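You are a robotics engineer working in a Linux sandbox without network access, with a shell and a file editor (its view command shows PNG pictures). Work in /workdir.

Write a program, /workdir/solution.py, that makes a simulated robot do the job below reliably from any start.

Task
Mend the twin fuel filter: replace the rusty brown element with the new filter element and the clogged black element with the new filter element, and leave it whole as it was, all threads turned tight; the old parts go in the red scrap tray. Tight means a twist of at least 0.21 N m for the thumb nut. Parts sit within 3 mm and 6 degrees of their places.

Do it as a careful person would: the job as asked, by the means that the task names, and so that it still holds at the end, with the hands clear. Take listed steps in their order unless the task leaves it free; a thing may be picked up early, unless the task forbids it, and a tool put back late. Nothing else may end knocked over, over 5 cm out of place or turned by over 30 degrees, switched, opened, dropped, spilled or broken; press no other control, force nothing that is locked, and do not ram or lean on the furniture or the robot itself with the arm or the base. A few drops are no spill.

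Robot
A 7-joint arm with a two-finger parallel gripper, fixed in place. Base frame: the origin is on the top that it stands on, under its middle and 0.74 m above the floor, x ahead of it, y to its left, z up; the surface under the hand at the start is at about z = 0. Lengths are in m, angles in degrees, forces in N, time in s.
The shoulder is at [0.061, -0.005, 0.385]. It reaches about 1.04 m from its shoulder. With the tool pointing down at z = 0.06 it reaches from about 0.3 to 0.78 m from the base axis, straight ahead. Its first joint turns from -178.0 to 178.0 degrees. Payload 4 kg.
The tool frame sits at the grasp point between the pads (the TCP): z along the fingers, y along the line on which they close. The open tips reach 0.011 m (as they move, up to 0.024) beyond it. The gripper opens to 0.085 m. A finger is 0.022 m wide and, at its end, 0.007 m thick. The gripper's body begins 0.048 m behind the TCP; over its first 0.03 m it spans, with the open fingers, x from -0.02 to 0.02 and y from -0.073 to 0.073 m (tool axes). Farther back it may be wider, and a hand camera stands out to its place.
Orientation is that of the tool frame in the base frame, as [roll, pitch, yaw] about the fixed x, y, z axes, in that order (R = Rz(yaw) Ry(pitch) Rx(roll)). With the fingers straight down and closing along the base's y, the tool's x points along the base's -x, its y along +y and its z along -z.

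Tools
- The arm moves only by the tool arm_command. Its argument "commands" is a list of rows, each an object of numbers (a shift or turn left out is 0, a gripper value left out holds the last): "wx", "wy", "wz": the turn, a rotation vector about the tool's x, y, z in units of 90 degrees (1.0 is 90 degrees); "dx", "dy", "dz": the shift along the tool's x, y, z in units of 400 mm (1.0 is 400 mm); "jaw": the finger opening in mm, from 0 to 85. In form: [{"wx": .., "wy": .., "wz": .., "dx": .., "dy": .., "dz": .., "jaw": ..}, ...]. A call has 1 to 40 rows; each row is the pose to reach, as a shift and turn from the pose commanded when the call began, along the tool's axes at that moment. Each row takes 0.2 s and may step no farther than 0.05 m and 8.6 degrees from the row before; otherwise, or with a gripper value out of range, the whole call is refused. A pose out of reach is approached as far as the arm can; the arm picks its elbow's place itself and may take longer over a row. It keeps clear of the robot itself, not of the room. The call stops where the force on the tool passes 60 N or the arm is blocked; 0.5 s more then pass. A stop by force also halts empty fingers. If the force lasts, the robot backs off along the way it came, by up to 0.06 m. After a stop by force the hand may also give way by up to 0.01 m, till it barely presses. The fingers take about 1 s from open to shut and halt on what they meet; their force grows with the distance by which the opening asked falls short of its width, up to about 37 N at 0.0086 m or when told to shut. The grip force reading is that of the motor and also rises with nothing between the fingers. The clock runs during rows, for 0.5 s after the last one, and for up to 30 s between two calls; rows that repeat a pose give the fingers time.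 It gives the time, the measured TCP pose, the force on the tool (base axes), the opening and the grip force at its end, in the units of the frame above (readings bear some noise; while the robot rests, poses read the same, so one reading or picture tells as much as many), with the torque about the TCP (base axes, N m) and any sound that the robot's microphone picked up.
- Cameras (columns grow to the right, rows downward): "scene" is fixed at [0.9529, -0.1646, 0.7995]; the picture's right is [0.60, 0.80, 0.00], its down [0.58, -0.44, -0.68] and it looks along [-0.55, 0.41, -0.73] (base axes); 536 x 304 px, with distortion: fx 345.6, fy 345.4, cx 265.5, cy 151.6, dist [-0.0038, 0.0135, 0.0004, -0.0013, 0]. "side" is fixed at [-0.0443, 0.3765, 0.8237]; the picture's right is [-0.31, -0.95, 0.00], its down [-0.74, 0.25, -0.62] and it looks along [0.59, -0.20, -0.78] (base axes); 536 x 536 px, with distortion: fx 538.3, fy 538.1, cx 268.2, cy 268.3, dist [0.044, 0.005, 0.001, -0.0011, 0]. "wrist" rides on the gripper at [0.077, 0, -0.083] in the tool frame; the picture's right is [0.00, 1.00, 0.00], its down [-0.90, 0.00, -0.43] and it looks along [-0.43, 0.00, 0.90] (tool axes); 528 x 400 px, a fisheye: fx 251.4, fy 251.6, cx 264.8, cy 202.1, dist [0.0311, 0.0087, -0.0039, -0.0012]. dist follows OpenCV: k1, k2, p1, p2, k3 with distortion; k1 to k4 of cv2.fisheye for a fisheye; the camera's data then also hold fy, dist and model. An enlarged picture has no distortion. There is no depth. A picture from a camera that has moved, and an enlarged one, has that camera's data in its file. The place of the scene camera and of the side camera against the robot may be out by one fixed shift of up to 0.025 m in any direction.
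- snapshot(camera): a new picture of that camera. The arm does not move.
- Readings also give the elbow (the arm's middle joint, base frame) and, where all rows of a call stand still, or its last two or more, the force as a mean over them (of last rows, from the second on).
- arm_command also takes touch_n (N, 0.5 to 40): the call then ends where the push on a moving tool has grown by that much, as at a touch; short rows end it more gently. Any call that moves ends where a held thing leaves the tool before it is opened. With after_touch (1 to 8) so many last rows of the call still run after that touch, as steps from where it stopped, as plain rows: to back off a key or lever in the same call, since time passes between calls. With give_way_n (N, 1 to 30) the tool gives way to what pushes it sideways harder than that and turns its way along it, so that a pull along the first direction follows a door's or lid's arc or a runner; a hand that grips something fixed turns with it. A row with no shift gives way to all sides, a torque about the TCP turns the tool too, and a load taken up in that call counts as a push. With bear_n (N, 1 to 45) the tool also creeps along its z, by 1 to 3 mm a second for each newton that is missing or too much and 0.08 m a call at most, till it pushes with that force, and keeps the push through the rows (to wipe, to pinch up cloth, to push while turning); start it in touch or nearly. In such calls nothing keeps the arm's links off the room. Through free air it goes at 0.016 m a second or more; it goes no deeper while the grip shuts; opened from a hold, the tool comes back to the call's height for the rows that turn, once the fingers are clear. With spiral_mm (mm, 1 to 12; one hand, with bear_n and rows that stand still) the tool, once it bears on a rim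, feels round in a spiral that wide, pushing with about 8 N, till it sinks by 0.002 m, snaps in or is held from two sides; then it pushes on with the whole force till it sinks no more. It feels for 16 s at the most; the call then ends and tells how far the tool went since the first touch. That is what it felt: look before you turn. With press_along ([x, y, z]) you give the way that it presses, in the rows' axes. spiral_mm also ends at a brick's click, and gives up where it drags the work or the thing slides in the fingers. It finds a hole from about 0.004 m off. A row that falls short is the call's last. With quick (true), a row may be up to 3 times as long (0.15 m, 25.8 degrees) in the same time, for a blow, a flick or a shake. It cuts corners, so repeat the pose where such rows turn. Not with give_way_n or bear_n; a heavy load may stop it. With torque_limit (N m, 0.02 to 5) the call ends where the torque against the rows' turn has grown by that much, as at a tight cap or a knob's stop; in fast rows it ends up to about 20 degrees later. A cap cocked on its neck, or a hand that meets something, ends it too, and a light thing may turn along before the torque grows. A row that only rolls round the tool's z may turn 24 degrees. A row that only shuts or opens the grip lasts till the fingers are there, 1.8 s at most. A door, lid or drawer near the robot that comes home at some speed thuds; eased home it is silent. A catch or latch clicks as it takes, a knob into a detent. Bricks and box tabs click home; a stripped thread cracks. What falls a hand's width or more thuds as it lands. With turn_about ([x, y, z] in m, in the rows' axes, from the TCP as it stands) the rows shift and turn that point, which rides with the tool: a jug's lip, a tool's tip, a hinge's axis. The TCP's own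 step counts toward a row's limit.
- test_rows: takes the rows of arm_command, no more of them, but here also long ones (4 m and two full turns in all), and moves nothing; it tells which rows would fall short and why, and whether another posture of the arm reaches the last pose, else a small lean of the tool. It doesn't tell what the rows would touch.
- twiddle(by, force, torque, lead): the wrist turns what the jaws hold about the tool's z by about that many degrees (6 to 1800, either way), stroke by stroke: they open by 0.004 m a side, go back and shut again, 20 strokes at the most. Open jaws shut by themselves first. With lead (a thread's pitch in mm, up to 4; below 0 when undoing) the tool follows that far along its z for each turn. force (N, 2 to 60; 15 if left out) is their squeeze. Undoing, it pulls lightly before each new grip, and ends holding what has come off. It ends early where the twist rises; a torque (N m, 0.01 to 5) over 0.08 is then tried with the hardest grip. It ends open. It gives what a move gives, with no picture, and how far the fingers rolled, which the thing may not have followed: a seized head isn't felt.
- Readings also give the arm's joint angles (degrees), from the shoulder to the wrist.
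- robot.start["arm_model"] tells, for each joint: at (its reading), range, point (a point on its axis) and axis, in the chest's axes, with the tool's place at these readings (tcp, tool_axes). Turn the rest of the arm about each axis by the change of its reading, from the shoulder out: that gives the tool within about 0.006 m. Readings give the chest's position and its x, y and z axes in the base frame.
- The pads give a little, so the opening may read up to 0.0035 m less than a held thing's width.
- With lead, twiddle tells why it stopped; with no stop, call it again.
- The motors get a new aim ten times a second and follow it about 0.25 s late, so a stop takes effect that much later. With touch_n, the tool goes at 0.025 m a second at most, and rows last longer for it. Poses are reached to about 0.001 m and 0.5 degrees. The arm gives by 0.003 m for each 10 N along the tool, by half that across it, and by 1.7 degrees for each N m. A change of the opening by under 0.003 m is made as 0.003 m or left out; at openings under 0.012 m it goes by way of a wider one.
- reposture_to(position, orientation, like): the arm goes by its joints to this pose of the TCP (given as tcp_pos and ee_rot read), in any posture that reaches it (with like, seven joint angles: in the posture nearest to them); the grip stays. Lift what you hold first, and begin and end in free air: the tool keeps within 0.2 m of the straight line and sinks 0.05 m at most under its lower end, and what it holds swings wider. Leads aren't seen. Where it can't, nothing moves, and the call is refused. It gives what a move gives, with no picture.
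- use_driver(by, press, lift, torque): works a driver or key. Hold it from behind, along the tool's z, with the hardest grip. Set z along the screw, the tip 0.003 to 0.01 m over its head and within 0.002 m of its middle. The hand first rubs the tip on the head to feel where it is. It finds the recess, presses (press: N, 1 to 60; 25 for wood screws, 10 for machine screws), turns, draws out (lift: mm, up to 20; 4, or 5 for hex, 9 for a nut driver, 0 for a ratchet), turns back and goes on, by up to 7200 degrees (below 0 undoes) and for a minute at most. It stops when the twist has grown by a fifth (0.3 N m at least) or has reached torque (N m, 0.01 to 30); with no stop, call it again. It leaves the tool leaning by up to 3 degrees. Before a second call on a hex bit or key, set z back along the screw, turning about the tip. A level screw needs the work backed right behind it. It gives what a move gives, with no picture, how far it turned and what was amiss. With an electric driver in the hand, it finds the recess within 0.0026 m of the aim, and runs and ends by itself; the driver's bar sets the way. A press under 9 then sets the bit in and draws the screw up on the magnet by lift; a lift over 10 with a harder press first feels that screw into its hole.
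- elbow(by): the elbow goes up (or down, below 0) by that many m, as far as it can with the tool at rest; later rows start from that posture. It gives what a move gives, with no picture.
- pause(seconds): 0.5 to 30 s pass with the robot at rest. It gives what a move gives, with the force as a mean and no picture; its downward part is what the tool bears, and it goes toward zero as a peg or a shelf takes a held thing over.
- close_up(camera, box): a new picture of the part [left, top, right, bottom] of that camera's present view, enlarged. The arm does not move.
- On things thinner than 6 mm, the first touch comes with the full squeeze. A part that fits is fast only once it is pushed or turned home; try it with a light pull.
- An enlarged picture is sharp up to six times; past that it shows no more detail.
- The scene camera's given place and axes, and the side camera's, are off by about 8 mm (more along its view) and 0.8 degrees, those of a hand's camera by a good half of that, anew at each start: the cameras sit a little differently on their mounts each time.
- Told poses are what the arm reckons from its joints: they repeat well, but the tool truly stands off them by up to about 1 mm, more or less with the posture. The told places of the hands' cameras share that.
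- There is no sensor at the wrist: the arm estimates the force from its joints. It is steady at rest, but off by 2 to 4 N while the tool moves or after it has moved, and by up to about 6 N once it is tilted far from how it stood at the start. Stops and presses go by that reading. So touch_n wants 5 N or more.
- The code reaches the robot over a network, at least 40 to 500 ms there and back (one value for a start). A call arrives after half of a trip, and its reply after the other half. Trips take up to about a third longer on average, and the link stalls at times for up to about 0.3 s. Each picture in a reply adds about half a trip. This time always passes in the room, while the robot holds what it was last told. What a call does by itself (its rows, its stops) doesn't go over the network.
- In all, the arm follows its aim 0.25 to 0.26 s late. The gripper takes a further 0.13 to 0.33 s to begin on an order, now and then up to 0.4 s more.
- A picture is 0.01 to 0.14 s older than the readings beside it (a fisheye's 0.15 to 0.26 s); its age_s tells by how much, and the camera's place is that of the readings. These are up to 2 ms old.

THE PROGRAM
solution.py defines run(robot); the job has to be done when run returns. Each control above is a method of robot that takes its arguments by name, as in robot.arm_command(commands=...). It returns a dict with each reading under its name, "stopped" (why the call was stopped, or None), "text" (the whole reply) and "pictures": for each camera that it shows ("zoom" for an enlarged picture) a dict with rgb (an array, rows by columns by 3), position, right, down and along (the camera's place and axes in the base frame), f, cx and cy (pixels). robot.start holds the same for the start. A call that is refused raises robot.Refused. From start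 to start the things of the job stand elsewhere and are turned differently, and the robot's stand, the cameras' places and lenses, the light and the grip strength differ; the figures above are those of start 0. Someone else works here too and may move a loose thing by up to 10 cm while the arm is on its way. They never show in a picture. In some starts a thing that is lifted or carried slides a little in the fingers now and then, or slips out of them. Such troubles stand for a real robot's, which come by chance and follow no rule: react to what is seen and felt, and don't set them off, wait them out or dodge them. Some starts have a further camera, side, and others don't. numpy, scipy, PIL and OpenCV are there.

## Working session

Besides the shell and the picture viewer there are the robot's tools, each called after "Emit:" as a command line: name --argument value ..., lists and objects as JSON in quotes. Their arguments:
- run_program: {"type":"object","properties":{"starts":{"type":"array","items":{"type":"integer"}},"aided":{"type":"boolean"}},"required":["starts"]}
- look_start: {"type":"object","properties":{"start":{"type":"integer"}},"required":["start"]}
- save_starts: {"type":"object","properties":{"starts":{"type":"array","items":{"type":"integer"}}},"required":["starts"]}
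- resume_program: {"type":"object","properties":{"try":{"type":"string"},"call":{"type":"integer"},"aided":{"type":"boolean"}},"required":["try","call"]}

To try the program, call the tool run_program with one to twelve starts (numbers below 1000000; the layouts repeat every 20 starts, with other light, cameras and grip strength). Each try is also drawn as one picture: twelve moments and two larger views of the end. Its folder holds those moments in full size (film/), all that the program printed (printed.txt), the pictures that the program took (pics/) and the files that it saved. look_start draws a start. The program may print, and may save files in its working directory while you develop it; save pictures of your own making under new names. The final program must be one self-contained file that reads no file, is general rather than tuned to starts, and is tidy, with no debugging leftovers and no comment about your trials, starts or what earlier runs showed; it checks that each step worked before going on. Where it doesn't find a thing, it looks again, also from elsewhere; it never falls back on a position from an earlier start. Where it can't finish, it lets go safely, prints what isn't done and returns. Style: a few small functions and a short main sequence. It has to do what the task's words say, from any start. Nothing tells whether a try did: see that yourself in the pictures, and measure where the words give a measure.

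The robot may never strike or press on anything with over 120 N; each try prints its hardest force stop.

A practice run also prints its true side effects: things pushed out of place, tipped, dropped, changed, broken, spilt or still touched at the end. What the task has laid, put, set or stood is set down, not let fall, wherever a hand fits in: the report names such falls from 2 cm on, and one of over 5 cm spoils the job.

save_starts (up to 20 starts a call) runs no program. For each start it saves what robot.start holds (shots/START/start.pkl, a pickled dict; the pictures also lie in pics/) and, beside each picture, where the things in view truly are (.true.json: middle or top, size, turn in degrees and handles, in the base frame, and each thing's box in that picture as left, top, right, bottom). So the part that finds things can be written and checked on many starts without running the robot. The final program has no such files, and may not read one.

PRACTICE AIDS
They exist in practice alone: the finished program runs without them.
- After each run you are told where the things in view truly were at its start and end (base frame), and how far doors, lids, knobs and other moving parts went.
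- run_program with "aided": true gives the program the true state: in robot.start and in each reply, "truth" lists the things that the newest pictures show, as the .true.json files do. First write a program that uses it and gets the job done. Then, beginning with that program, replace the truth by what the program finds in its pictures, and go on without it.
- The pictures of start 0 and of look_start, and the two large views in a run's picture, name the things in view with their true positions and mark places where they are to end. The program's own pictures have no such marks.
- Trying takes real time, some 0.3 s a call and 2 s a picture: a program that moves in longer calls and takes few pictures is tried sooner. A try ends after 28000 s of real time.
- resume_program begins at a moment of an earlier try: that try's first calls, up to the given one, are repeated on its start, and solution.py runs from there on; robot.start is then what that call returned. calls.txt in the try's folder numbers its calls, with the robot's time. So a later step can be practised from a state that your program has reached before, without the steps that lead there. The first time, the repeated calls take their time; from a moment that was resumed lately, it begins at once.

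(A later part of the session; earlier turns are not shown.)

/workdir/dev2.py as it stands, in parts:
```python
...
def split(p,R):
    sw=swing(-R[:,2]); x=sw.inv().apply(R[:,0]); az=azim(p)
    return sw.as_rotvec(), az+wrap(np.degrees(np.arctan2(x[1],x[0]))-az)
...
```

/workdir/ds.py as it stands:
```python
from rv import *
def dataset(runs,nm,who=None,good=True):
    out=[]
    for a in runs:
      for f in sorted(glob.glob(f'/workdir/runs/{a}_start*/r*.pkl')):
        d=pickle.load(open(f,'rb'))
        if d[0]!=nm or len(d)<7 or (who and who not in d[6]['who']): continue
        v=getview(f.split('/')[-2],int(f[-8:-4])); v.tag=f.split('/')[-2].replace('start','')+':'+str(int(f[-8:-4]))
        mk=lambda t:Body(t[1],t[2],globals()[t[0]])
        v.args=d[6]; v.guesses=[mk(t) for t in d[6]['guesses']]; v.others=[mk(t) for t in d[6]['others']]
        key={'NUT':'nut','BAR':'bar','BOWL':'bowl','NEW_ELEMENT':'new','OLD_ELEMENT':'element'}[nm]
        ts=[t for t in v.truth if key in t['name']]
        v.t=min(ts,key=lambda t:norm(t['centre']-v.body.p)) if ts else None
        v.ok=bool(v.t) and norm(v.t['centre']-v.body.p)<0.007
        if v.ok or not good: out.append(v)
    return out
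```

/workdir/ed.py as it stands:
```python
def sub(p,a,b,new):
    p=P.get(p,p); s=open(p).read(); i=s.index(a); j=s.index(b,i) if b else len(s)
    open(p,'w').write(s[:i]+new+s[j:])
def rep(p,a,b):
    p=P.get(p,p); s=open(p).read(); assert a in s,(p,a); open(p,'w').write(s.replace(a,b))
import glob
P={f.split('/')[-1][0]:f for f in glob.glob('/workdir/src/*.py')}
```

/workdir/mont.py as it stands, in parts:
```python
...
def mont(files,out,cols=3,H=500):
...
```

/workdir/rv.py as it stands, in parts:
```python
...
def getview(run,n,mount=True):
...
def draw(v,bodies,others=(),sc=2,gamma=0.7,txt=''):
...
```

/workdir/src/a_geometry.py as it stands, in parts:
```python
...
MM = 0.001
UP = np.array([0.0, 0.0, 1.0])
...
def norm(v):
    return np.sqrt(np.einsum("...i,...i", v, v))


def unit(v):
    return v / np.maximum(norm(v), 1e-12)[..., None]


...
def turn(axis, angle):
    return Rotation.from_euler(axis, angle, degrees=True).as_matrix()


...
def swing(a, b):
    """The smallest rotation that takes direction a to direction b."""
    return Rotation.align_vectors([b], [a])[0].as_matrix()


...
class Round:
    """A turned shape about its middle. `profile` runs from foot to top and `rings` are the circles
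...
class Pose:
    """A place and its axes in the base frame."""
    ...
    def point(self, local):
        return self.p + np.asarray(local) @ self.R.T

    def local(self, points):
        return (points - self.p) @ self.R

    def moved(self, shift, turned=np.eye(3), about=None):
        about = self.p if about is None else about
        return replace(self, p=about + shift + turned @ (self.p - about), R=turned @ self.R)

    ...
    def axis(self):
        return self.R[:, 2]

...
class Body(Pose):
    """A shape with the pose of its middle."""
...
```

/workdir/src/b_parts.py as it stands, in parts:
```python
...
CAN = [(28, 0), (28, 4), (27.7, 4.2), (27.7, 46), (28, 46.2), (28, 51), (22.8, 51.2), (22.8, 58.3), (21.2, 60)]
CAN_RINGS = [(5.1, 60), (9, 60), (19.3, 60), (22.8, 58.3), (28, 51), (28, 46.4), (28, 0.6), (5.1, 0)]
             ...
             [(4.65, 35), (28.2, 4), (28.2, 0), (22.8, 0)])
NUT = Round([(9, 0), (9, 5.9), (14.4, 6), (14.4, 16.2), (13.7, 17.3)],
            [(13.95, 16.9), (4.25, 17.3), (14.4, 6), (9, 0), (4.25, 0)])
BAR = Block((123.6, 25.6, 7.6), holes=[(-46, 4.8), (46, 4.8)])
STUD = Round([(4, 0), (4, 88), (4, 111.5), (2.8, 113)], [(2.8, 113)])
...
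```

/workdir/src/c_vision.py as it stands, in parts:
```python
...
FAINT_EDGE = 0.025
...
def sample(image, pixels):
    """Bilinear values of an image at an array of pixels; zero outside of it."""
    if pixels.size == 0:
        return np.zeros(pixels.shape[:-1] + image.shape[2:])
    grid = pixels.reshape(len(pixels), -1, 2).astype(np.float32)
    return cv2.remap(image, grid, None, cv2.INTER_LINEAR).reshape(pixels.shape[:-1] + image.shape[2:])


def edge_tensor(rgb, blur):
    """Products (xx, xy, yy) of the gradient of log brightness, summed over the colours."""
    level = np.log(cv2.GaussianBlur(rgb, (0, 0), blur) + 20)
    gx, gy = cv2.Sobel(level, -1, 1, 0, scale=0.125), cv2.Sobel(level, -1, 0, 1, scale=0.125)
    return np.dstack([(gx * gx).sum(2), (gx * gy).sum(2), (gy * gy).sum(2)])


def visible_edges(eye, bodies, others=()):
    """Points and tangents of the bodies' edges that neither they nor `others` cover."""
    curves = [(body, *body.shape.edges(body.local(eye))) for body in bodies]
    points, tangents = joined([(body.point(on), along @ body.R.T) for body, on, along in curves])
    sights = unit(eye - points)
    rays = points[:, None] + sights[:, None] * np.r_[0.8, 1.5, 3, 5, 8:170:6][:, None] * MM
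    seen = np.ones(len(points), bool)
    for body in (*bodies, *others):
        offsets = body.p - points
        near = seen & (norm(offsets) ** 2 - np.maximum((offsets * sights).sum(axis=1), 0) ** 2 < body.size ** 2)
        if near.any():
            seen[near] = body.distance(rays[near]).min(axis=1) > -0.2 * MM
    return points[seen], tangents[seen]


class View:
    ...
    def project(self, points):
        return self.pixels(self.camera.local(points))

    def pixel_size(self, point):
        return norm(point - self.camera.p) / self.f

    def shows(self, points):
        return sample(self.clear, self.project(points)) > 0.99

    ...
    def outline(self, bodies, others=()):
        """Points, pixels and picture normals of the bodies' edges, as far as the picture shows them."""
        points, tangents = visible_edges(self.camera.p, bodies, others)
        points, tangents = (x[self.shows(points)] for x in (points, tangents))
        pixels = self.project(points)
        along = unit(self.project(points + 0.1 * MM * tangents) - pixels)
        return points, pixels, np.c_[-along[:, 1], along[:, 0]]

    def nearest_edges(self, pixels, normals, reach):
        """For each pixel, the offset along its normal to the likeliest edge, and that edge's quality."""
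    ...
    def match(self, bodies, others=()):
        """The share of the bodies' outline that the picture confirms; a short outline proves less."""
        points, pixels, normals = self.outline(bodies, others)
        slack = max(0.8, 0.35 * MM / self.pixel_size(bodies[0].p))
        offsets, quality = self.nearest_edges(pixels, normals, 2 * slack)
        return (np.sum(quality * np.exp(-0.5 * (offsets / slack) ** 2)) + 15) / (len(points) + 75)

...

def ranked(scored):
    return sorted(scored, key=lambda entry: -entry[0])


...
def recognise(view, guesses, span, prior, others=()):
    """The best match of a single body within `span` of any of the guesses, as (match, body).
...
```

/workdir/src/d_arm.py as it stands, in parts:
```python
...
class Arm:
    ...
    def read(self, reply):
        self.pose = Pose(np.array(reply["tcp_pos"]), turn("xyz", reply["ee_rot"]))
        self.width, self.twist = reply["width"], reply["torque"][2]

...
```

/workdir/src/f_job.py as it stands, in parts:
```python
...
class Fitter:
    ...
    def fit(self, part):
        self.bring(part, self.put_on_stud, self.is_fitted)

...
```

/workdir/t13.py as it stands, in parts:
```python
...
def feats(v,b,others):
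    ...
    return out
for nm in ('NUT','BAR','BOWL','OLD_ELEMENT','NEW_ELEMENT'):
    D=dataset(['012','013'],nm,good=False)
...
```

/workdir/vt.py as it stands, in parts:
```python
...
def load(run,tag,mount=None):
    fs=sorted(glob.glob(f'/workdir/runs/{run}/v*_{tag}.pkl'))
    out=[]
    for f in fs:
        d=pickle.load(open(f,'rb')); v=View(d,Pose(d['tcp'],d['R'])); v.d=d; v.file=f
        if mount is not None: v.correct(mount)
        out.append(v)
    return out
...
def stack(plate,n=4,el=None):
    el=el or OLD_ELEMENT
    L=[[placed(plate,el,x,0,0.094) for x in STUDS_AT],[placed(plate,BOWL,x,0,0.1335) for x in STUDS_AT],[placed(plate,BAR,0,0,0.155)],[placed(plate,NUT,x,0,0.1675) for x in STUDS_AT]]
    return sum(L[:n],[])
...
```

```bash
cd /workdir && cat > t14.py <<'E'
exec(open('t13.py').read().split("for nm in")[0])
D=dataset(['012','013'],'NUT',good=False)
F=np.array([feats(v,v.body,v.others) for v in D]); ok=np.array([v.ok and abs(v.body.tilt-v.t['tilt'])<20 for v in D]); far=np.array([not v.t or norm(v.t['centre']-v.body.p)>0.03 for v in D])
idx=list(np.argsort(-F[:,2]*far)[:8])+list(np.argsort(F[:,2]+~ok)[:8])
mont([draw(D[i],[D[i].body],D[i].others,txt=f'{D[i].tag} {F[i,2]:.2f} {F[i,5]:.2f}') for i in idx],'my/a.png',4,330)
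E
python t14.py
```

```text
(no output)
```

View /workdir/my/a.png

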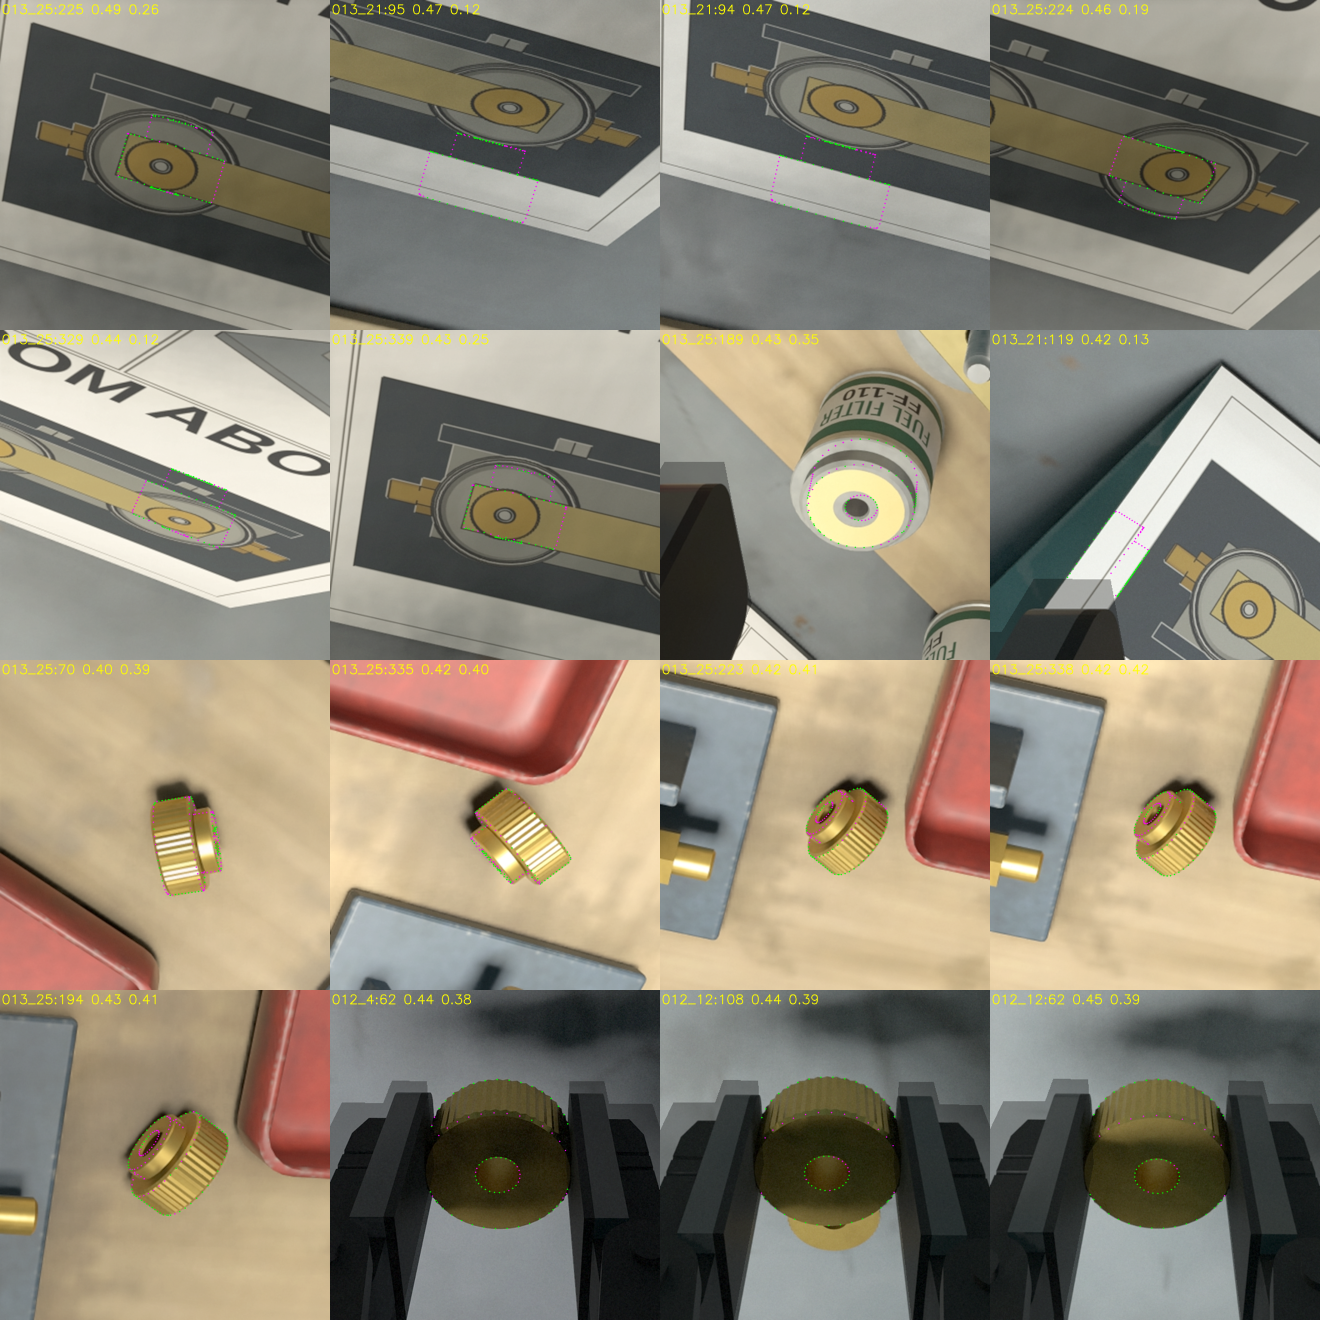

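```bash
cd /workdir && python - <<'E'
import glob,json,numpy as np
np.set_printoptions(precision=3,suppress=True)
for s in range(20):
    T={}; N=[]
    for f in glob.glob(f'shots/{s}/pics/*.true.json'):
        d=json.load(open(f)); d=d if isinstance(d,list) else d.get('things',d)
        for t in d:
            T[t['name']]=t
            if 'new' in t['name']: N.append(tuple(np.round(t.get('centre') or t.get('middle'),3)))
    b=T['filter board']; c=np.array(b['centre']); tr=np.array(T['red scrap tray']['centre'])-c
    a=np.radians(b['yaw']); R=np.array([[np.cos(a),-np.sin(a),0],[np.sin(a),np.cos(a),0],[0,0,1]])
    if (tr@R)[0]<0: R[:,:2]*=-1
    l=T.get('leaflet')
    print(s,c,b['yaw'],tr@R,(np.array(l['centre'])-c)@R if l else None,l and (l['yaw'],l['size']),[((np.array(n)-c)@R)[:2] for n in set(N)])
E
cat > t15.py <<'E'
exec(open('t13.py').read().split("for nm in")[0])
D=[v for v in dataset(['012','013'],'NUT') if v.body.tilt>45]
U=[v for v in dataset(['012'],'NUT')][::6]
def ev(D,shape):
    r=[]
    for v in D:
        b=fit([v],[replace(v.body,shape=shape)],v.args['prior'],v.others,(3,2,2,2))[0][0]; r.append(feats(v,b,v.others))
    return np.mean(r,axis=0)[[2,5]]
for rc,ch,rh,z1 in [(9,0,4.25,6),(8.3,0,4.25,6),(9,1,4.25,6),(9,1,3.5,6),(9,1,5,6),(8.7,1,4.25,6),(9,1.3,4.25,6),(9,0.7,4.25,6),(9,1,4.25,5.4),(9,1,4.25,5.0)]:
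    s=Round(([(rc-ch,0),(rc,ch)] if ch else [(rc,0)])+[(rc,z1-.1),(14.4,z1),(14.4,16.2),(13.7,17.3)],[(13.95,16.9),(4.25,17.3),(14.4,z1),(rc-ch,0),(rh,0)])
    print(rc,ch,rh,z1,ev(D,s),ev(U,s))
ims=[]
for v in D[::3][:6]:
    c=v.project(v.body.p).astype(int); h=int(0.022/v.pixel_size(v.body.p)); ims.append(v.rgb[max(c[1]-h,0):c[1]+h,max(c[0]-h,0):c[0]+h,::-1].astype(np.uint8))
for v in [v for v in dataset(['013'],'OLD_ELEMENT') if v.body.tilt>45][1::2][:6]:
    ims.append(draw(v,[v.body],v.others,txt=v.tag))
mont(ims,'my/a.png',4,380)
E
python t15.py
```

```text
0 [0.48  0.245 0.007] 0.0 [0.245 0.035 0.019] [-0.042  0.309  0.126] (5.0, [0.42, 0.193, 0.265]) [array([-0.262,  0.04 ]), array([-0.094,  0.129])]
9 0 4.25 6 [0.48 0.45] [0.5  0.46]
8.3 0 4.25 6 [0.47 0.44] [0.5  0.46]
9 1 4.25 6 [0.46 0.44] [0.5  0.46]
9 1 3.5 6 [0.46 0.44] [0.5  0.46]
9 1 5 6 [0.46 0.44] [0.5  0.46]
8.7 1 4.25 6 [0.46 0.44] [0.5  0.46]
9 1.3 4.25 6 [0.46 0.44] [0.5  0.46]
9 0.7 4.25 6 [0.47 0.44] [0.5  0.46]
9 1 4.25 5.4 [0.45 0.43] [0.51 0.46]
9 1 4.25 5.0 [0.44 0.41] [0.51 0.46]Traceback (most recent call last):
  File "<stdin>", line 10, in <module>
KeyError: 'red scrap tray'
```

View /workdir/my/a.png

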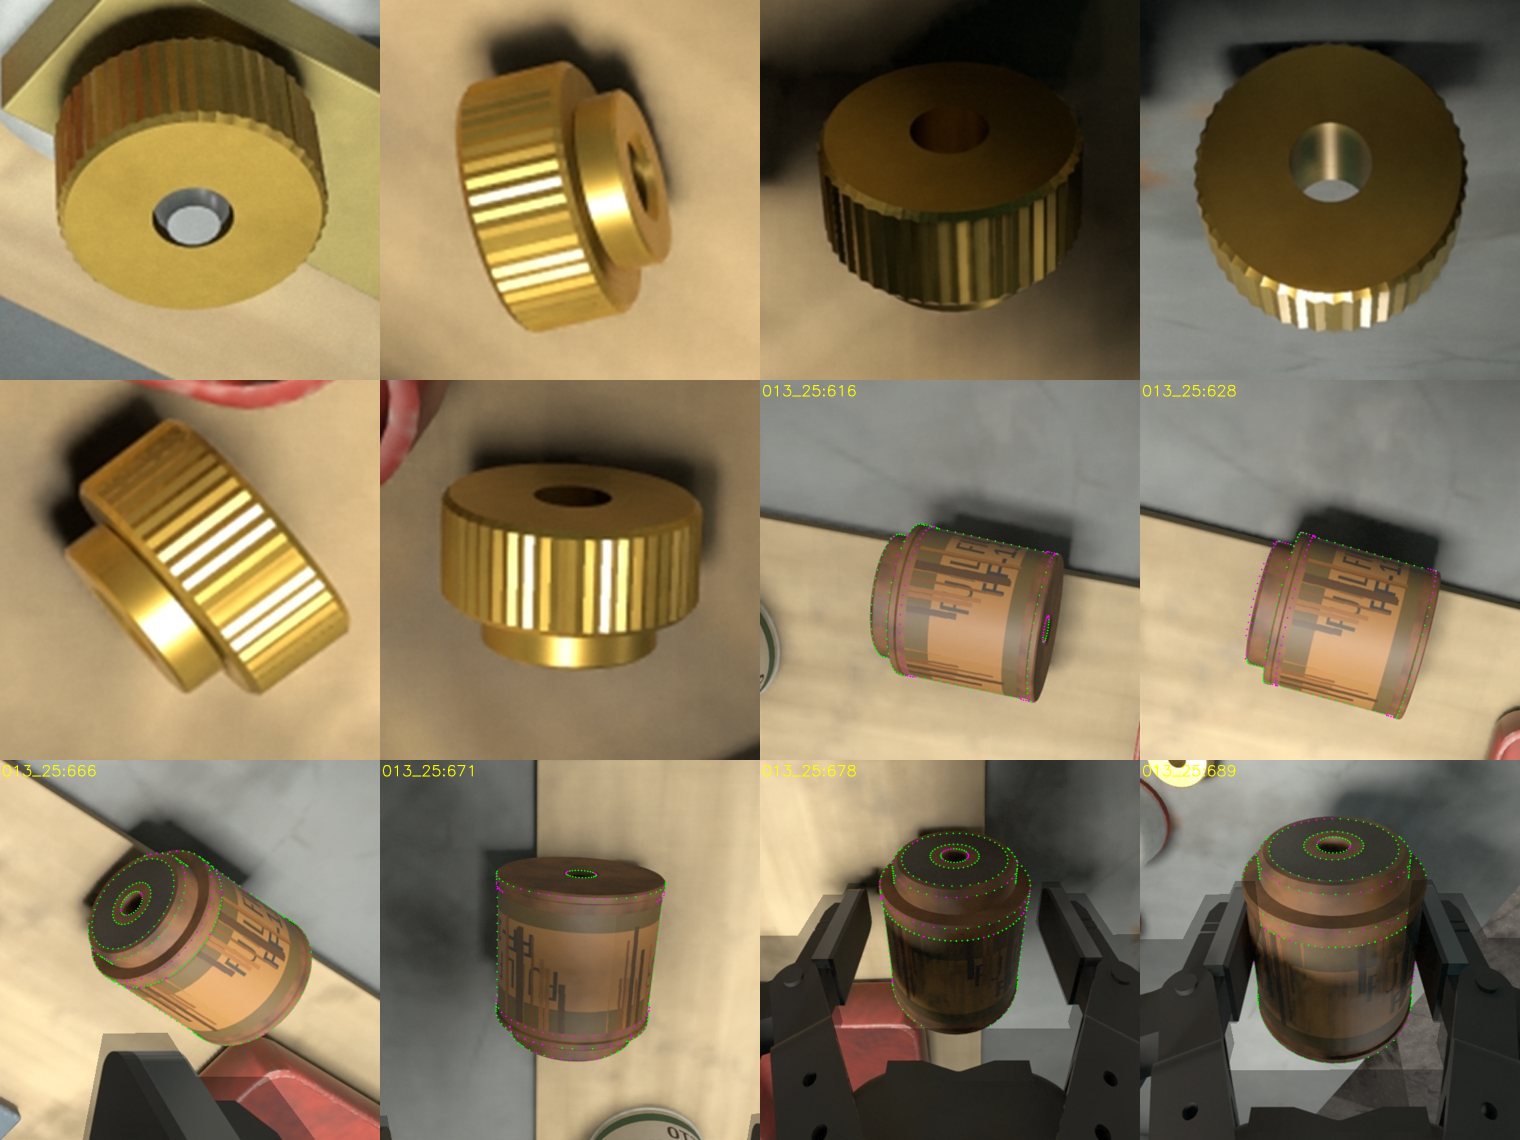

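```bash
cd /workdir && python - <<'E'
import glob,json,numpy as np
np.set_printoptions(precision=3,suppress=True,linewidth=200)
for s in range(20):
    T={}; N=[]
    for f in glob.glob(f'shots/{s}/pics/*.true.json'):
        d=json.load(open(f)); d=d if isinstance(d,list) else d.get('things',d)
        for t in d:
            T[t['name']]=t
            if 'new' in t['name']: N.append(tuple(np.round(t.get('centre') or t.get('middle'),3)))
    b=T['filter board']; c=np.array(b['centre'])
    a=np.radians(b['yaw']); R=np.array([[np.cos(a),-np.sin(a),0],[np.sin(a),np.cos(a),0],[0,0,1]])
    l=T.get('leaflet')
    print(s,c[:2],b['yaw'],(np.array(l['centre'])-c)@R if l else None,l and (l['yaw']-b['yaw'],l['size']),*[((np.array(n)-c)@R)[:2] for n in set(N)])
E
cat > t15.py <<'E'
exec(open('t13.py').read().split("for nm in")[0])
D=[v for v in dataset(['012','013'],'NUT') if v.t['tilt']>45]
U=[v for v in dataset(['012'],'NUT')][::6]
def ev(D,shape):
    r=[]
    for v in D:
        b=fit([v],[replace(v.body,shape=shape)],v.args['prior'],v.others,(3,2,2,2))[0][0]; r.append(feats(v,b,v.others)+[1000*(b.p[2]-v.t['centre'][2]),1000*norm((b.p-v.body.p)[:2])])
    return np.r_[np.mean(r,axis=0)[[2,5,6,7]],np.min(r,axis=0)[[2,5]]]
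np.set_printoptions(precision=3)
for z1,rings in [(6,[(13.95,16.9),(14.4,6)]),(6,[(13.95,16.9),(14.4,6.8)]),(6,[(13.95,16.9),(14.4,6.5)]),(6,[(13.7,17.3),(14.4,16.3),(14.4,6.8)]),(6,[(14.2,16.6),(14.4,6.6)]),(5.6,[(14.2,16.6),(14.4,6.3)]),(5.6,[(13.95,16.9),(14.4,6.3)]),(5.6,[(13.95,16.9),(14.4,6.3),(9,5.4)]),(5.3,[(13.95,16.9),(14.4,6.),(9,5.2)])]:
    s=Round([(9,0),(9,z1-.1),(13.7,z1),(14.4,z1+.8),(14.4,16.2),(13.7,17.3)],rings+[(4.25,17.3),(9,0),(4.25,0)])
    print(z1,rings,ev(D,s),ev(U,s))
print(ev(D,NUT),ev(U,NUT))
D=[v for v in dataset(['013'],'OLD_ELEMENT') if v.body.tilt>45]; U=dataset(['012'],'OLD_ELEMENT')[::2]
for ex in ([],[(27.7, 37.7), (27.7, 11.4)],[(27.7, 37.7), (27.7, 11.4),(28,4)]):
    s=Round(CAN,CAN_RINGS+ex); print(ex,ev(D,s),ev(U,s))
E
python t15.py
```

```text
0 [0.48  0.245] 0.0 [-0.042  0.309  0.126] (5.0, [0.42, 0.193, 0.265]) [-0.262  0.04 ] [-0.094  0.129]
1 [0.48  0.245] 0.0 None None [-0.255  0.132] [-0.258  0.005]
6 [(13.95, 16.9), (14.4, 6)] [0.465 0.445 1.359 0.118 0.394 0.382] [0.482 0.449 0.037 0.142 0.416 0.366]
6 [(13.95, 16.9), (14.4, 6.8)] [0.431 0.414 1.7   0.275 0.367 0.342] [0.484 0.445 0.627 0.691 0.419 0.358]
6 [(13.95, 16.9), (14.4, 6.5)] [0.447 0.43  1.738 0.244 0.394 0.377] [0.486 0.448 0.47  0.55  0.424 0.368]
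6 [(13.7, 17.3), (14.4, 16.3), (14.4, 6.8)] [0.458 0.428 1.75  0.259 0.364 0.353] [0.532 0.48  0.551 0.6   0.471 0.39 ]
6 [(14.2, 16.6), (14.4, 6.6)] [0.439 0.421 1.843 0.305 0.359 0.34 ] [0.496 0.446 0.611 0.643 0.446 0.367]
5.6 [(14.2, 16.6), (14.4, 6.3)] [0.462 0.441 1.74  0.244 0.375 0.357] [0.499 0.448 0.236 0.304 0.454 0.372]
5.6 [(13.95, 16.9), (14.4, 6.3)] [0.467 0.446 1.571 0.197 0.402 0.383] [0.491 0.452 0.195 0.303 0.431 0.376]
5.6 [(13.95, 16.9), (14.4, 6.3), (9, 5.4)] [0.476 0.451 1.595 0.165 0.429 0.41 ] [0.491 0.452 0.195 0.303 0.431 0.376]
5.3 [(13.95, 16.9), (14.4, 6.0), (9, 5.2)] [0.491 0.461 1.174 0.168 0.451 0.425] [ 0.494  0.456 -0.103  0.074  0.434  0.382]
[0.482 0.458 1.129 0.116 0.402 0.39 ] [ 0.496  0.456 -0.147  0.078  0.436  0.383]
[] [ 0.532  0.482 -1.273  0.135  0.458  0.375] [ 0.591  0.566 -0.584  0.098  0.489  0.482]
[(27.7, 37.7), (27.7, 11.4)] [ 0.482  0.438 -1.255  0.129  0.338  0.266] [ 0.585  0.56  -0.552  0.076  0.493  0.482]
[(27.7, 37.7), (27.7, 11.4), (28, 4)] [ 0.465  0.42  -1.293  0.125  0.315  0.242] [ 0.587  0.562 -0.577  0.079  0.502  0.487]Traceback (most recent call last):
  File "<stdin>", line 10, in <module>
KeyError: 'filter board'
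```

```bash
cd /workdir && python - <<'E'
import glob,json,numpy as np
np.set_printoptions(precision=3,suppress=True,linewidth=200)
for s in range(20):
    T={}; N=[]
    for f in glob.glob(f'shots/{s}/pics/*.true.json'):
        d=json.load(open(f)); d=d if isinstance(d,list) else d.get('things',d)
        for t in d:
            T[t['name']]=t
            if 'new' in t['name']: N.append(tuple(np.round(t.get('centre') or t.get('middle'),3)))
    b=T['clamp bar']; c=np.array(b['centre'])
    a=np.radians(b['yaw']); R=np.array([[np.cos(a),-np.sin(a),0],[np.sin(a),np.cos(a),0],[0,0,1]]); c=c+R[:,1]*0.04; c[2]=0
    l=T.get('leaflet')
    print(s,c[:2],b['yaw'],(np.array(l['centre'])-c)@R if l else None,l and (l['yaw']-b['yaw'],l['size']),*[((np.array(n)-c)@R)[:2] for n in set(N)])
E
cat > t15.py <<'E'
exec(open('t13.py').read().split("for nm in")[0])
D=[v for v in dataset(['012','013'],'NUT') if v.t['tilt']>45]
U=[v for v in dataset(['012'],'NUT')][::3]
def ev(D,shape):
    r=[]
    for v in D:
        b=fit([v],[replace(v.body,shape=shape)],v.args['prior'],v.others,(3,2,2,2))[0][0]; r.append(feats(v,b,v.others)+[1000*(b.p[2]-v.t['centre'][2]),1000*norm((b.p-v.body.p)[:2])])
    return np.r_[np.mean(r,axis=0)[[2,5,6,7]],np.min(r,axis=0)[[2,5]]]
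np.set_printoptions(precision=3)
for z1,rings in [(5.3,[(13.7,17.3),(14.4,16.3),(14.4,6.),(9,5.2)]),(5.0,[(13.7,17.3),(14.4,16.3),(14.4,5.8),(9,4.9)]),(5.3,[(13.6,17.3),(14.4,16.5),(14.4,6.),(9,5.2)]),(5.3,[(13.7,17.3),(14.4,16.3),(14.4,6.),(9,5.2),(13.7,5.3)]),(5.3,[(13.7,17.3),(14.4,16.3),(14.4,6.)])]:
    s=Round([(9,0),(9,z1-.1),(13.7,z1),(14.4,z1+.7),(14.4,16.3),(13.7,17.3)],rings+[(4.25,17.3),(9,0),(4.25,0)])
    print(z1,rings,ev(D,s),ev(U,s))
print(ev(D,NUT),ev(U,NUT))
E
python t15.py
```

```text
0 [0.48  0.245] 0.0 [-0.042  0.309  0.133] (5.0, [0.42, 0.193, 0.265]) [-0.262  0.04 ] [-0.094  0.129]
1 [0.48  0.245] 0.0 None None [-0.255  0.132] [-0.258  0.005]
2 [ 0.512 -0.096] -45.0 None None [-0.334  0.055] [-0.189  0.099]
3 [0.43  0.295] 0.0 None None [-0.234  0.046] [-0.069  0.15 ]
4 [0.43  0.245] 0.0 [0.018 0.298 0.133] (-9.0, [0.42, 0.193, 0.265]) [-0.18   0.005] [-0.162  0.104]
5 [ 0.512 -0.096] -45.0 None None [-0.159  0.129] [-0.028  0.084]
6 [0.48  0.245] 0.0 None None [-0.237  0.001] [-0.153  0.013]
7 [0.38  0.295] 0.0 [0.103 0.286 0.133] (6.0, [0.42, 0.193, 0.265]) [-0.234  0.004] [-0.108  0.113]
8 [ 0.512 -0.096] -45.0 None None [-0.342  0.15 ] [-0.221 -0.036]
9 [0.48  0.245] 0.0 None None [-0.211 -0.014] [0.058 0.064]
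10 [0.48  0.295] 0.0 [0.116 0.28  0.133] (-6.0, [0.42, 0.193, 0.265]) [-0.257  0.133] [0.007 0.053]
11 [0.48  0.295] 0.0 [-0.035  0.325  0.133] (-1.0, [0.42, 0.193, 0.265]) [-0.041  0.09 ] [-0.255 -0.014]
12 [0.48  0.295] 0.0 None None [-0.066  0.11 ] [-0.224 -0.03 ]
13 [ 0.512 -0.096] -45.0 [-0.079  0.265  0.133] (-3.0, [0.42, 0.193, 0.265]) [-0.205  0.045] [-0.159 -0.075]
14 [0.43  0.245] 0.0 None None [-0.222  0.015] [-0.322  0.103]
15 [0.48  0.245] 0.0 None None [-0.168  0.013] [-0.202  0.127]
16 [ 0.512 -0.096] -45.0 [-0.097  0.282  0.133] (5.0, [0.42, 0.193, 0.265]) [-0.317  0.104] [-0.074  0.09 ]
17 [ 0.512 -0.096] -45.0 [-0.033  0.321  0.133] (-4.0, [0.42, 0.193, 0.265]) [-0.074  0.072] [-0.168 -0.08 ]
18 [0.48  0.295] 0.0 None None [-0.159  0.001] [-0.023  0.11 ]
19 [0.43  0.295] 0.0 None None [-0.047  0.129] [-0.252 -0.01 ]
5.3 [(13.7, 17.3), (14.4, 16.3), (14.4, 6.0), (9, 5.2)] [0.519 0.473 1.112 0.229 0.44  0.419] [ 0.554  0.51  -0.006  0.089  0.489  0.415]
5.0 [(13.7, 17.3), (14.4, 16.3), (14.4, 5.8), (9, 4.9)] [0.513 0.466 0.784 0.287 0.403 0.385] [ 0.553  0.51  -0.24   0.229  0.484  0.416]
5.3 [(13.6, 17.3), (14.4, 16.5), (14.4, 6.0), (9, 5.2)] [0.527 0.477 1.045 0.239 0.45  0.424] [0.549 0.503 0.058 0.128 0.497 0.421]
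5.3 [(13.7, 17.3), (14.4, 16.3), (14.4, 6.0), (9, 5.2), (13.7, 5.3)] [0.532 0.486 1.171 0.172 0.452 0.432] [ 0.554  0.51  -0.006  0.089  0.489  0.415]
5.3 [(13.7, 17.3), (14.4, 16.3), (14.4, 6.0)] [0.506 0.466 1.177 0.154 0.399 0.387] [ 0.554  0.51  -0.006  0.089  0.489  0.415]
[0.482 0.458 1.129 0.116 0.402 0.39 ] [ 0.512  0.481 -0.     0.072  0.436  0.383]
```

```bash
cd /workdir && python - <<'E'
import glob,pickle,numpy as np
np.set_printoptions(precision=3,suppress=True,linewidth=200)
for d in sorted(glob.glob('runs/*_start*')):
    fs=sorted(glob.glob(d+'/c*.pkl')); last={}; B=None
    for f in fs:
        r=pickle.load(open(f,'rb'))
        if not isinstance(r,dict): continue
        if 'finger_force' in r and r['finger_force']>10 and 'tcp_pos' in r:
            p=np.array(r['tcp_pos']); last={k:v for k,v in last.items() if np.linalg.norm(v-p)>0.05}; hold=True
        elif 'finger_force' in r: hold=False
        for t in r.get('truth') or []:
            if t['name']=='filter board': B=t
            k=t.get('id',t['name']); c=np.array(t.get('centre',t.get('middle',[0,0,0])))
            if hold and np.linalg.norm(c-p)<0.06: continue
            if k in last and 0.02<np.linalg.norm(c-last[k])<0.105 and B and 'id' in t:
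                a=np.radians(B['yaw']); R=np.array([[np.cos(a),-np.sin(a),0],[np.sin(a),np.cos(a),0],[0,0,1]]); o=np.array(B['centre'])*[1,1,0]
                print(d[5:],f[-8:-4],k,(last[k]-o)@R,(c-o)@R,t['tilt'])
            last[k]=c
print(t)
E
```

```text
{'name': 'leaflet', 'centre': [0.768, 0.013, 0.133], 'size': [0.42, 0.193, 0.265], 'yaw': -45.0, 'tilt': 0, 'foot_top_z': [0.0, 0.265]}
```

```bash
cd /workdir && python - <<'E'
import glob,pickle,numpy as np
np.set_printoptions(precision=3,suppress=True,linewidth=200)
for d in sorted(glob.glob('runs/*_start*')):
    fs=sorted(glob.glob(d+'/c*.pkl')); B=None; seen=[]; hold=False
    for f in fs:
        r=pickle.load(open(f,'rb'))
        if not isinstance(r,dict): continue
        if 'finger_force' in r: hold=r['finger_force']>10
        for t in r.get('truth') or []:
            if t['name']=='filter board': B=t
            if 'new' in t['name'] and t['centre'][2]<0.05 and not hold and all(np.linalg.norm(np.array(t['centre'])-c)>0.01 for _,c,_ in seen): seen.append((f[-8:-4],np.array(t['centre']),t['tilt']))
    if B and len(seen)>2:
        a=np.radians(B['yaw']); R=np.array([[np.cos(a),-np.sin(a),0],[np.sin(a),np.cos(a),0],[0,0,1]]); o=np.array(B['centre'])*[1,1,0]
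        print(d[5:],*[f'{n}{(c-o)@R}t{t}' for n,c,t in seen])
E
```

```text
011_start3 0000[-0.234  0.046  0.043]t2 0000[-0.069  0.15   0.038]t23 0244[-0.082 -0.208  0.03 ]t0
012_start0 0000[-0.094  0.129  0.042]t0 0000[-0.262  0.04   0.043]t3 0202[-0.033  0.066  0.042]t0
012_start10 0000[0.007 0.053 0.042]t0 0000[-0.257  0.133  0.042]t0 0206[-0.209  0.096  0.042]t0
012_start8 0000[-0.221 -0.037  0.044]t0 0000[-0.341  0.15   0.038]t23 0213[-0.26   0.004  0.044]t0
```

```bash
cd /workdir && python - <<'E'
from ed import *
sub('b','NUT = Round','BAR = Block','''NUT = Round([(9, 0), (9, 5.2), (13.7, 5.3), (14.4, 6), (14.4, 16.3), (13.7, 17.3)],
            [(4.25, 0), (9, 0), (9, 5.2), (13.7, 5.3), (14.4, 6), (14.4, 16.4), (13.7, 17.3), (4.25, 17.3)])
''')
rep('c','''def visible_edges(''','''def even_weights(points, spread):
    """Weights, 1 on average, that make a stretch of outline count the same however many points crowd on it."""
    weights = 1 / np.exp(-0.5 * (norm(points[:, None] - points) / spread) ** 2).sum(axis=1)
    return weights * len(weights) / max(weights.sum(), 1e-9)


def visible_edges(''')
sub('c','''        points, pixels, normals = self.outline(bodies, others)
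        slack''','def ranked','''        _, pixels, normals = self.outline(bodies, others)
        scale = self.pixel_size(bodies[0].p)
        slack = max(0.8, 0.35 * MM / scale)
        offsets, quality = self.nearest_edges(pixels, normals, 2 * slack)
        weights = even_weights(pixels * scale, bodies[0].size / 15)
        return (weights @ (quality * np.exp(-0.5 * (offsets / slack) ** 2)) + 15) / (len(pixels) + 75)

    def scan(self, guesses, span, cell):
        """Slide each guess, a list of bodies, by up to `span` either way, square to the tool's axis.

        The picture is rectified to a grid of `cell`. Gives each guess's score and its best place."""
        eye = Pose(self.camera.p, swing(UP, -self.tool.axis))
        centre, outlines = eye.local(guesses[0][0].p), []
        for bodies in guesses:
            points, tangents = visible_edges(eye.p, bodies)
            on, ahead = (p[:, :2] * centre[2] / np.minimum(p[:, 2:], -0.03) - centre[:2]
                         for p in (eye.local(points), eye.local(points + MM * tangents)))
            outlines.append((on, unit(ahead - on)))
        half, free = int(max(np.abs(on).max() for on, _ in outlines) / cell) + 1, int(np.ceil(span / cell))
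        ticks = np.arange(-half - free, half + free + 1) * cell
        grid = eye.point(centre + np.stack(np.broadcast_arrays(ticks, ticks[:, None], 0), axis=-1))
        xx, xy, yy = cv2.split(edge_tensor(sample(self.rgb, self.project(grid)), 1.1))
        clear = cv2.erode(self.shows(grid).astype(np.float32), np.ones((5, 5)))
        directions = np.dstack([xx - yy, 2 * xy]) * (clear / (xx + yy + (2 * FAINT_EDGE) ** 2))[..., None]
        found = []
        for bodies, (on, along) in zip(guesses, outlines):
            template, (x, y) = np.zeros((2 * half + 1, 2 * half + 1, 2), np.float32), along.T
            weights = even_weights(on, bodies[0].size / 15)[:, None] / len(on)
            np.add.at(template, tuple(np.rint(on.T[::-1] / cell).astype(int) + half), weights * np.c_[y * y - x * x, -2 * x * y])
            _, score, _, spot = cv2.minMaxLoc(cv2.matchTemplate(directions, template, cv2.TM_CCORR))
            shift = eye.R[:, :2] @ (np.array(spot) - free) * cell * eye.local(bodies[0].p)[2] / centre[2]
            found.append((score, [body.moved(shift) for body in bodies]))
        return found


''')
E
cat > t16.py <<'E'
from ds import *
import multiprocessing as mp
cv2.setNumThreads(1)
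def one(i):
    v=D[i]; t=time.time(); m,b=recognise(v,v.guesses,v.args['span'],v.args['prior'],v.others)
    key={'NUT':'nut','BAR':'bar','BOWL':'bowl','NEW_ELEMENT':'element','OLD_ELEMENT':'element'}[nm]
    ts=[t for t in v.truth if key in t['name']]; tt=min(ts,key=lambda t:norm(t['centre']-b.p)) if ts else None
    B=[t for t in rep(v.tag.split(':')[0].replace('_','_start'),0)['truth'] if t['name']=='clamp bar'][0]
    y=Pose(np.array(B['centre']),turn('z',B['yaw'])).local(b.p)[1]-0.04
    return v.tag,m,b.p,b.R,norm(tt['centre']-b.p)*1000 if tt else 999,b.tilt,tt['tilt'] if tt else 0,y,v.m,v.ok,time.time()-t
out={}
for nm in sys.argv[1].split(','):
    D=dataset(sys.argv[2:],nm,good=False)
    D=[v for i,v in enumerate(D) if not (v.ok and v.body.tilt<10 and i%3)]
    with mp.Pool(2) as p: R=p.map(one,range(len(D)))
    pickle.dump(R,open(f'/tmp/R_{nm}.pkl','wb'))
    print(nm,'time',np.mean([r[-1] for r in R]))
    good=[r for r in R if r[4]<7 and abs(r[5]-r[6])<20]
    for name,L in (('up',[r for r in good if r[6]<45]),('lying',[r for r in good if r[6]>45])):
        if L: print('  ',name,len(L),np.percentile([r[1] for r in L],[0,10,50,90]),[(r[0],round(float(r[1]),2)) for r in sorted(L,key=lambda r:r[1])[:3]])
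    L=[r for r in R if r[4]>30 and r[7]<0.2]
    if L: print('   false',len(L),np.percentile([r[1] for r in L],[50,90,100]),[(r[0],round(float(r[1]),2)) for r in sorted(L,key=lambda r:-r[1])[:10]])
    print('   near-wrong',[(r[0],round(float(r[1]),2),int(r[4]),int(r[5]),r[6]) for r in R if r[4]<=30 and not(r[4]<7 and abs(r[5]-r[6])<20)])
E
OMP_NUM_THREADS=1 OPENBLAS_NUM_THREADS=1 timeout 570 python t16.py NUT,BAR,BOWL,OLD_ELEMENT,NEW_ELEMENT 012 013
```

```text
NUT time 0.4128592263263871
   up 52 [0.5  0.53 0.56 0.6 ] [('012_12:62', 0.5), ('013_25:208', 0.51), ('012_10:428', 0.51)]
   lying 17 [0.47 0.47 0.53 0.58] [('013_25:223', 0.47), ('013_25:194', 0.47), ('013_25:70', 0.47)]
   false 152 [0.27 0.34 0.49] [('013_25:214', 0.49), ('013_25:84', 0.46), ('013_25:389', 0.44), ('013_25:204', 0.44), ('013_21:75', 0.44), ('013_25:369', 0.43), ('013_25:189', 0.42), ('013_25:384', 0.4), ('013_25:209', 0.39), ('013_25:355', 0.37)]
   near-wrong [('013_21:79', 0.42, 6, 179, 0), ('013_25:205', 0.35, 10, 88, 90), ('013_25:370', 0.35, 10, 88, 90)]
BAR time 0.38689862688382465
   up 22 [0.46 0.47 0.54 0.63] [('013_28:136', 0.46), ('012_10:123', 0.46), ('012_4:123', 0.47)]
   false 2 [0.18 0.2  0.21] [('012_12:285', 0.21), ('012_12:289', 0.16)]
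   near-wrong []
BOWL time 0.39404212822348383
   up 39 [0.46 0.48 0.53 0.58] [('012_8:146', 0.46), ('012_10:155', 0.47), ('012_12:151', 0.47)]
   lying 21 [0.47 0.49 0.56 0.59] [('013_22:213', 0.47), ('012_16:329', 0.49), ('013_21:267', 0.49)]
   false 51 [0.37 0.6  0.61] [('012_16:373', 0.61), ('012_16:349', 0.61), ('012_16:380', 0.61), ('012_16:352', 0.6), ('012_16:338', 0.6), ('012_16:366', 0.6), ('012_16:345', 0.6), ('012_16:356', 0.6), ('012_16:363', 0.6), ('012_16:359', 0.6)]
   near-wrong [('012_16:291', 0.32, 29, 175, 0), ('012_16:321', 0.4, 6, 0, 170), ('013_22:206', 0.38, 8, 20, 168), ('013_25:519', 0.28, 25, 0, 0), ('013_25:528', 0.35, 17, 0, 0), ('013_25:529', 0.33, 11, 0, 0), ('013_25:533', 0.19, 27, 179, 0)]
OLD_ELEMENT time 0.5857476437842095
   up 23 [0.5  0.53 0.6  0.66] [('012_8:203', 0.5), ('012_10:191', 0.52), ('012_12:169', 0.53)]
   lying 14 [0.47 0.49 0.52 0.59] [('013_25:628', 0.47), ('013_25:668', 0.49), ('013_25:616', 0.49)]
   false 96 [0.24 0.31 0.41] [('013_25:788', 0.41), ('013_25:803', 0.37), ('013_25:744', 0.35), ('013_25:642', 0.35), ('013_25:646', 0.35), ('013_25:661', 0.34), ('013_25:798', 0.32), ('013_25:751', 0.32), ('013_25:827', 0.32), ('013_25:648', 0.31)]
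   near-wrong [('012_16:177', 0.33, 9, 16, 0), ('012_16:202', 0.34, 26, 2, 0), ('013_25:647', 0.32, 29, 92, 0), ('013_25:745', 0.35, 18, 87, 0)]
NEW_ELEMENT time 0.7151256938313328
   up 23 [0.62 0.66 0.69 0.73] [('012_0:243', 0.62), ('012_12:229', 0.64), ('012_10:239', 0.66)]
   false 19 [0.23 0.35 0.35] [('012_8:250', 0.35), ('012_8:257', 0.35), ('012_8:264', 0.34), ('012_8:27', 0.32), ('012_8:22', 0.32), ('012_8:33', 0.3), ('012_8:32', 0.29), ('012_8:28', 0.24), ('012_8:252', 0.23), ('012_8:259', 0.23)]
   near-wrong [('012_10:211', 0.19, 28, 19, 0)]
```

```bash
cd /workdir && cat > t17.py <<'E'
from ds import *
ims=[]
for nm,n in (('NUT',9),('BOWL',5),('OLD_ELEMENT',2)):
    R=pickle.load(open(f'/tmp/R_{nm}.pkl','rb'))
    L=sorted([r for r in R if r[4]>30 and r[7]<0.2 and (r[1]<0.52 or r[0]=='012_16:373')],key=lambda r:-r[1])[:n]
    for r in L:
        run,k=r[0].split(':'); v=getview(run.replace('_','_start'),int(k)); ims.append(draw(v,[Body(r[2],r[3],globals()[nm])],txt=f'{r[0]} {r[1]:.2f} z{r[2][2]*1000:.0f}'))
mont(ims,'my/a.png',4,330)
E
python t17.py
```

```text
(no output)
```

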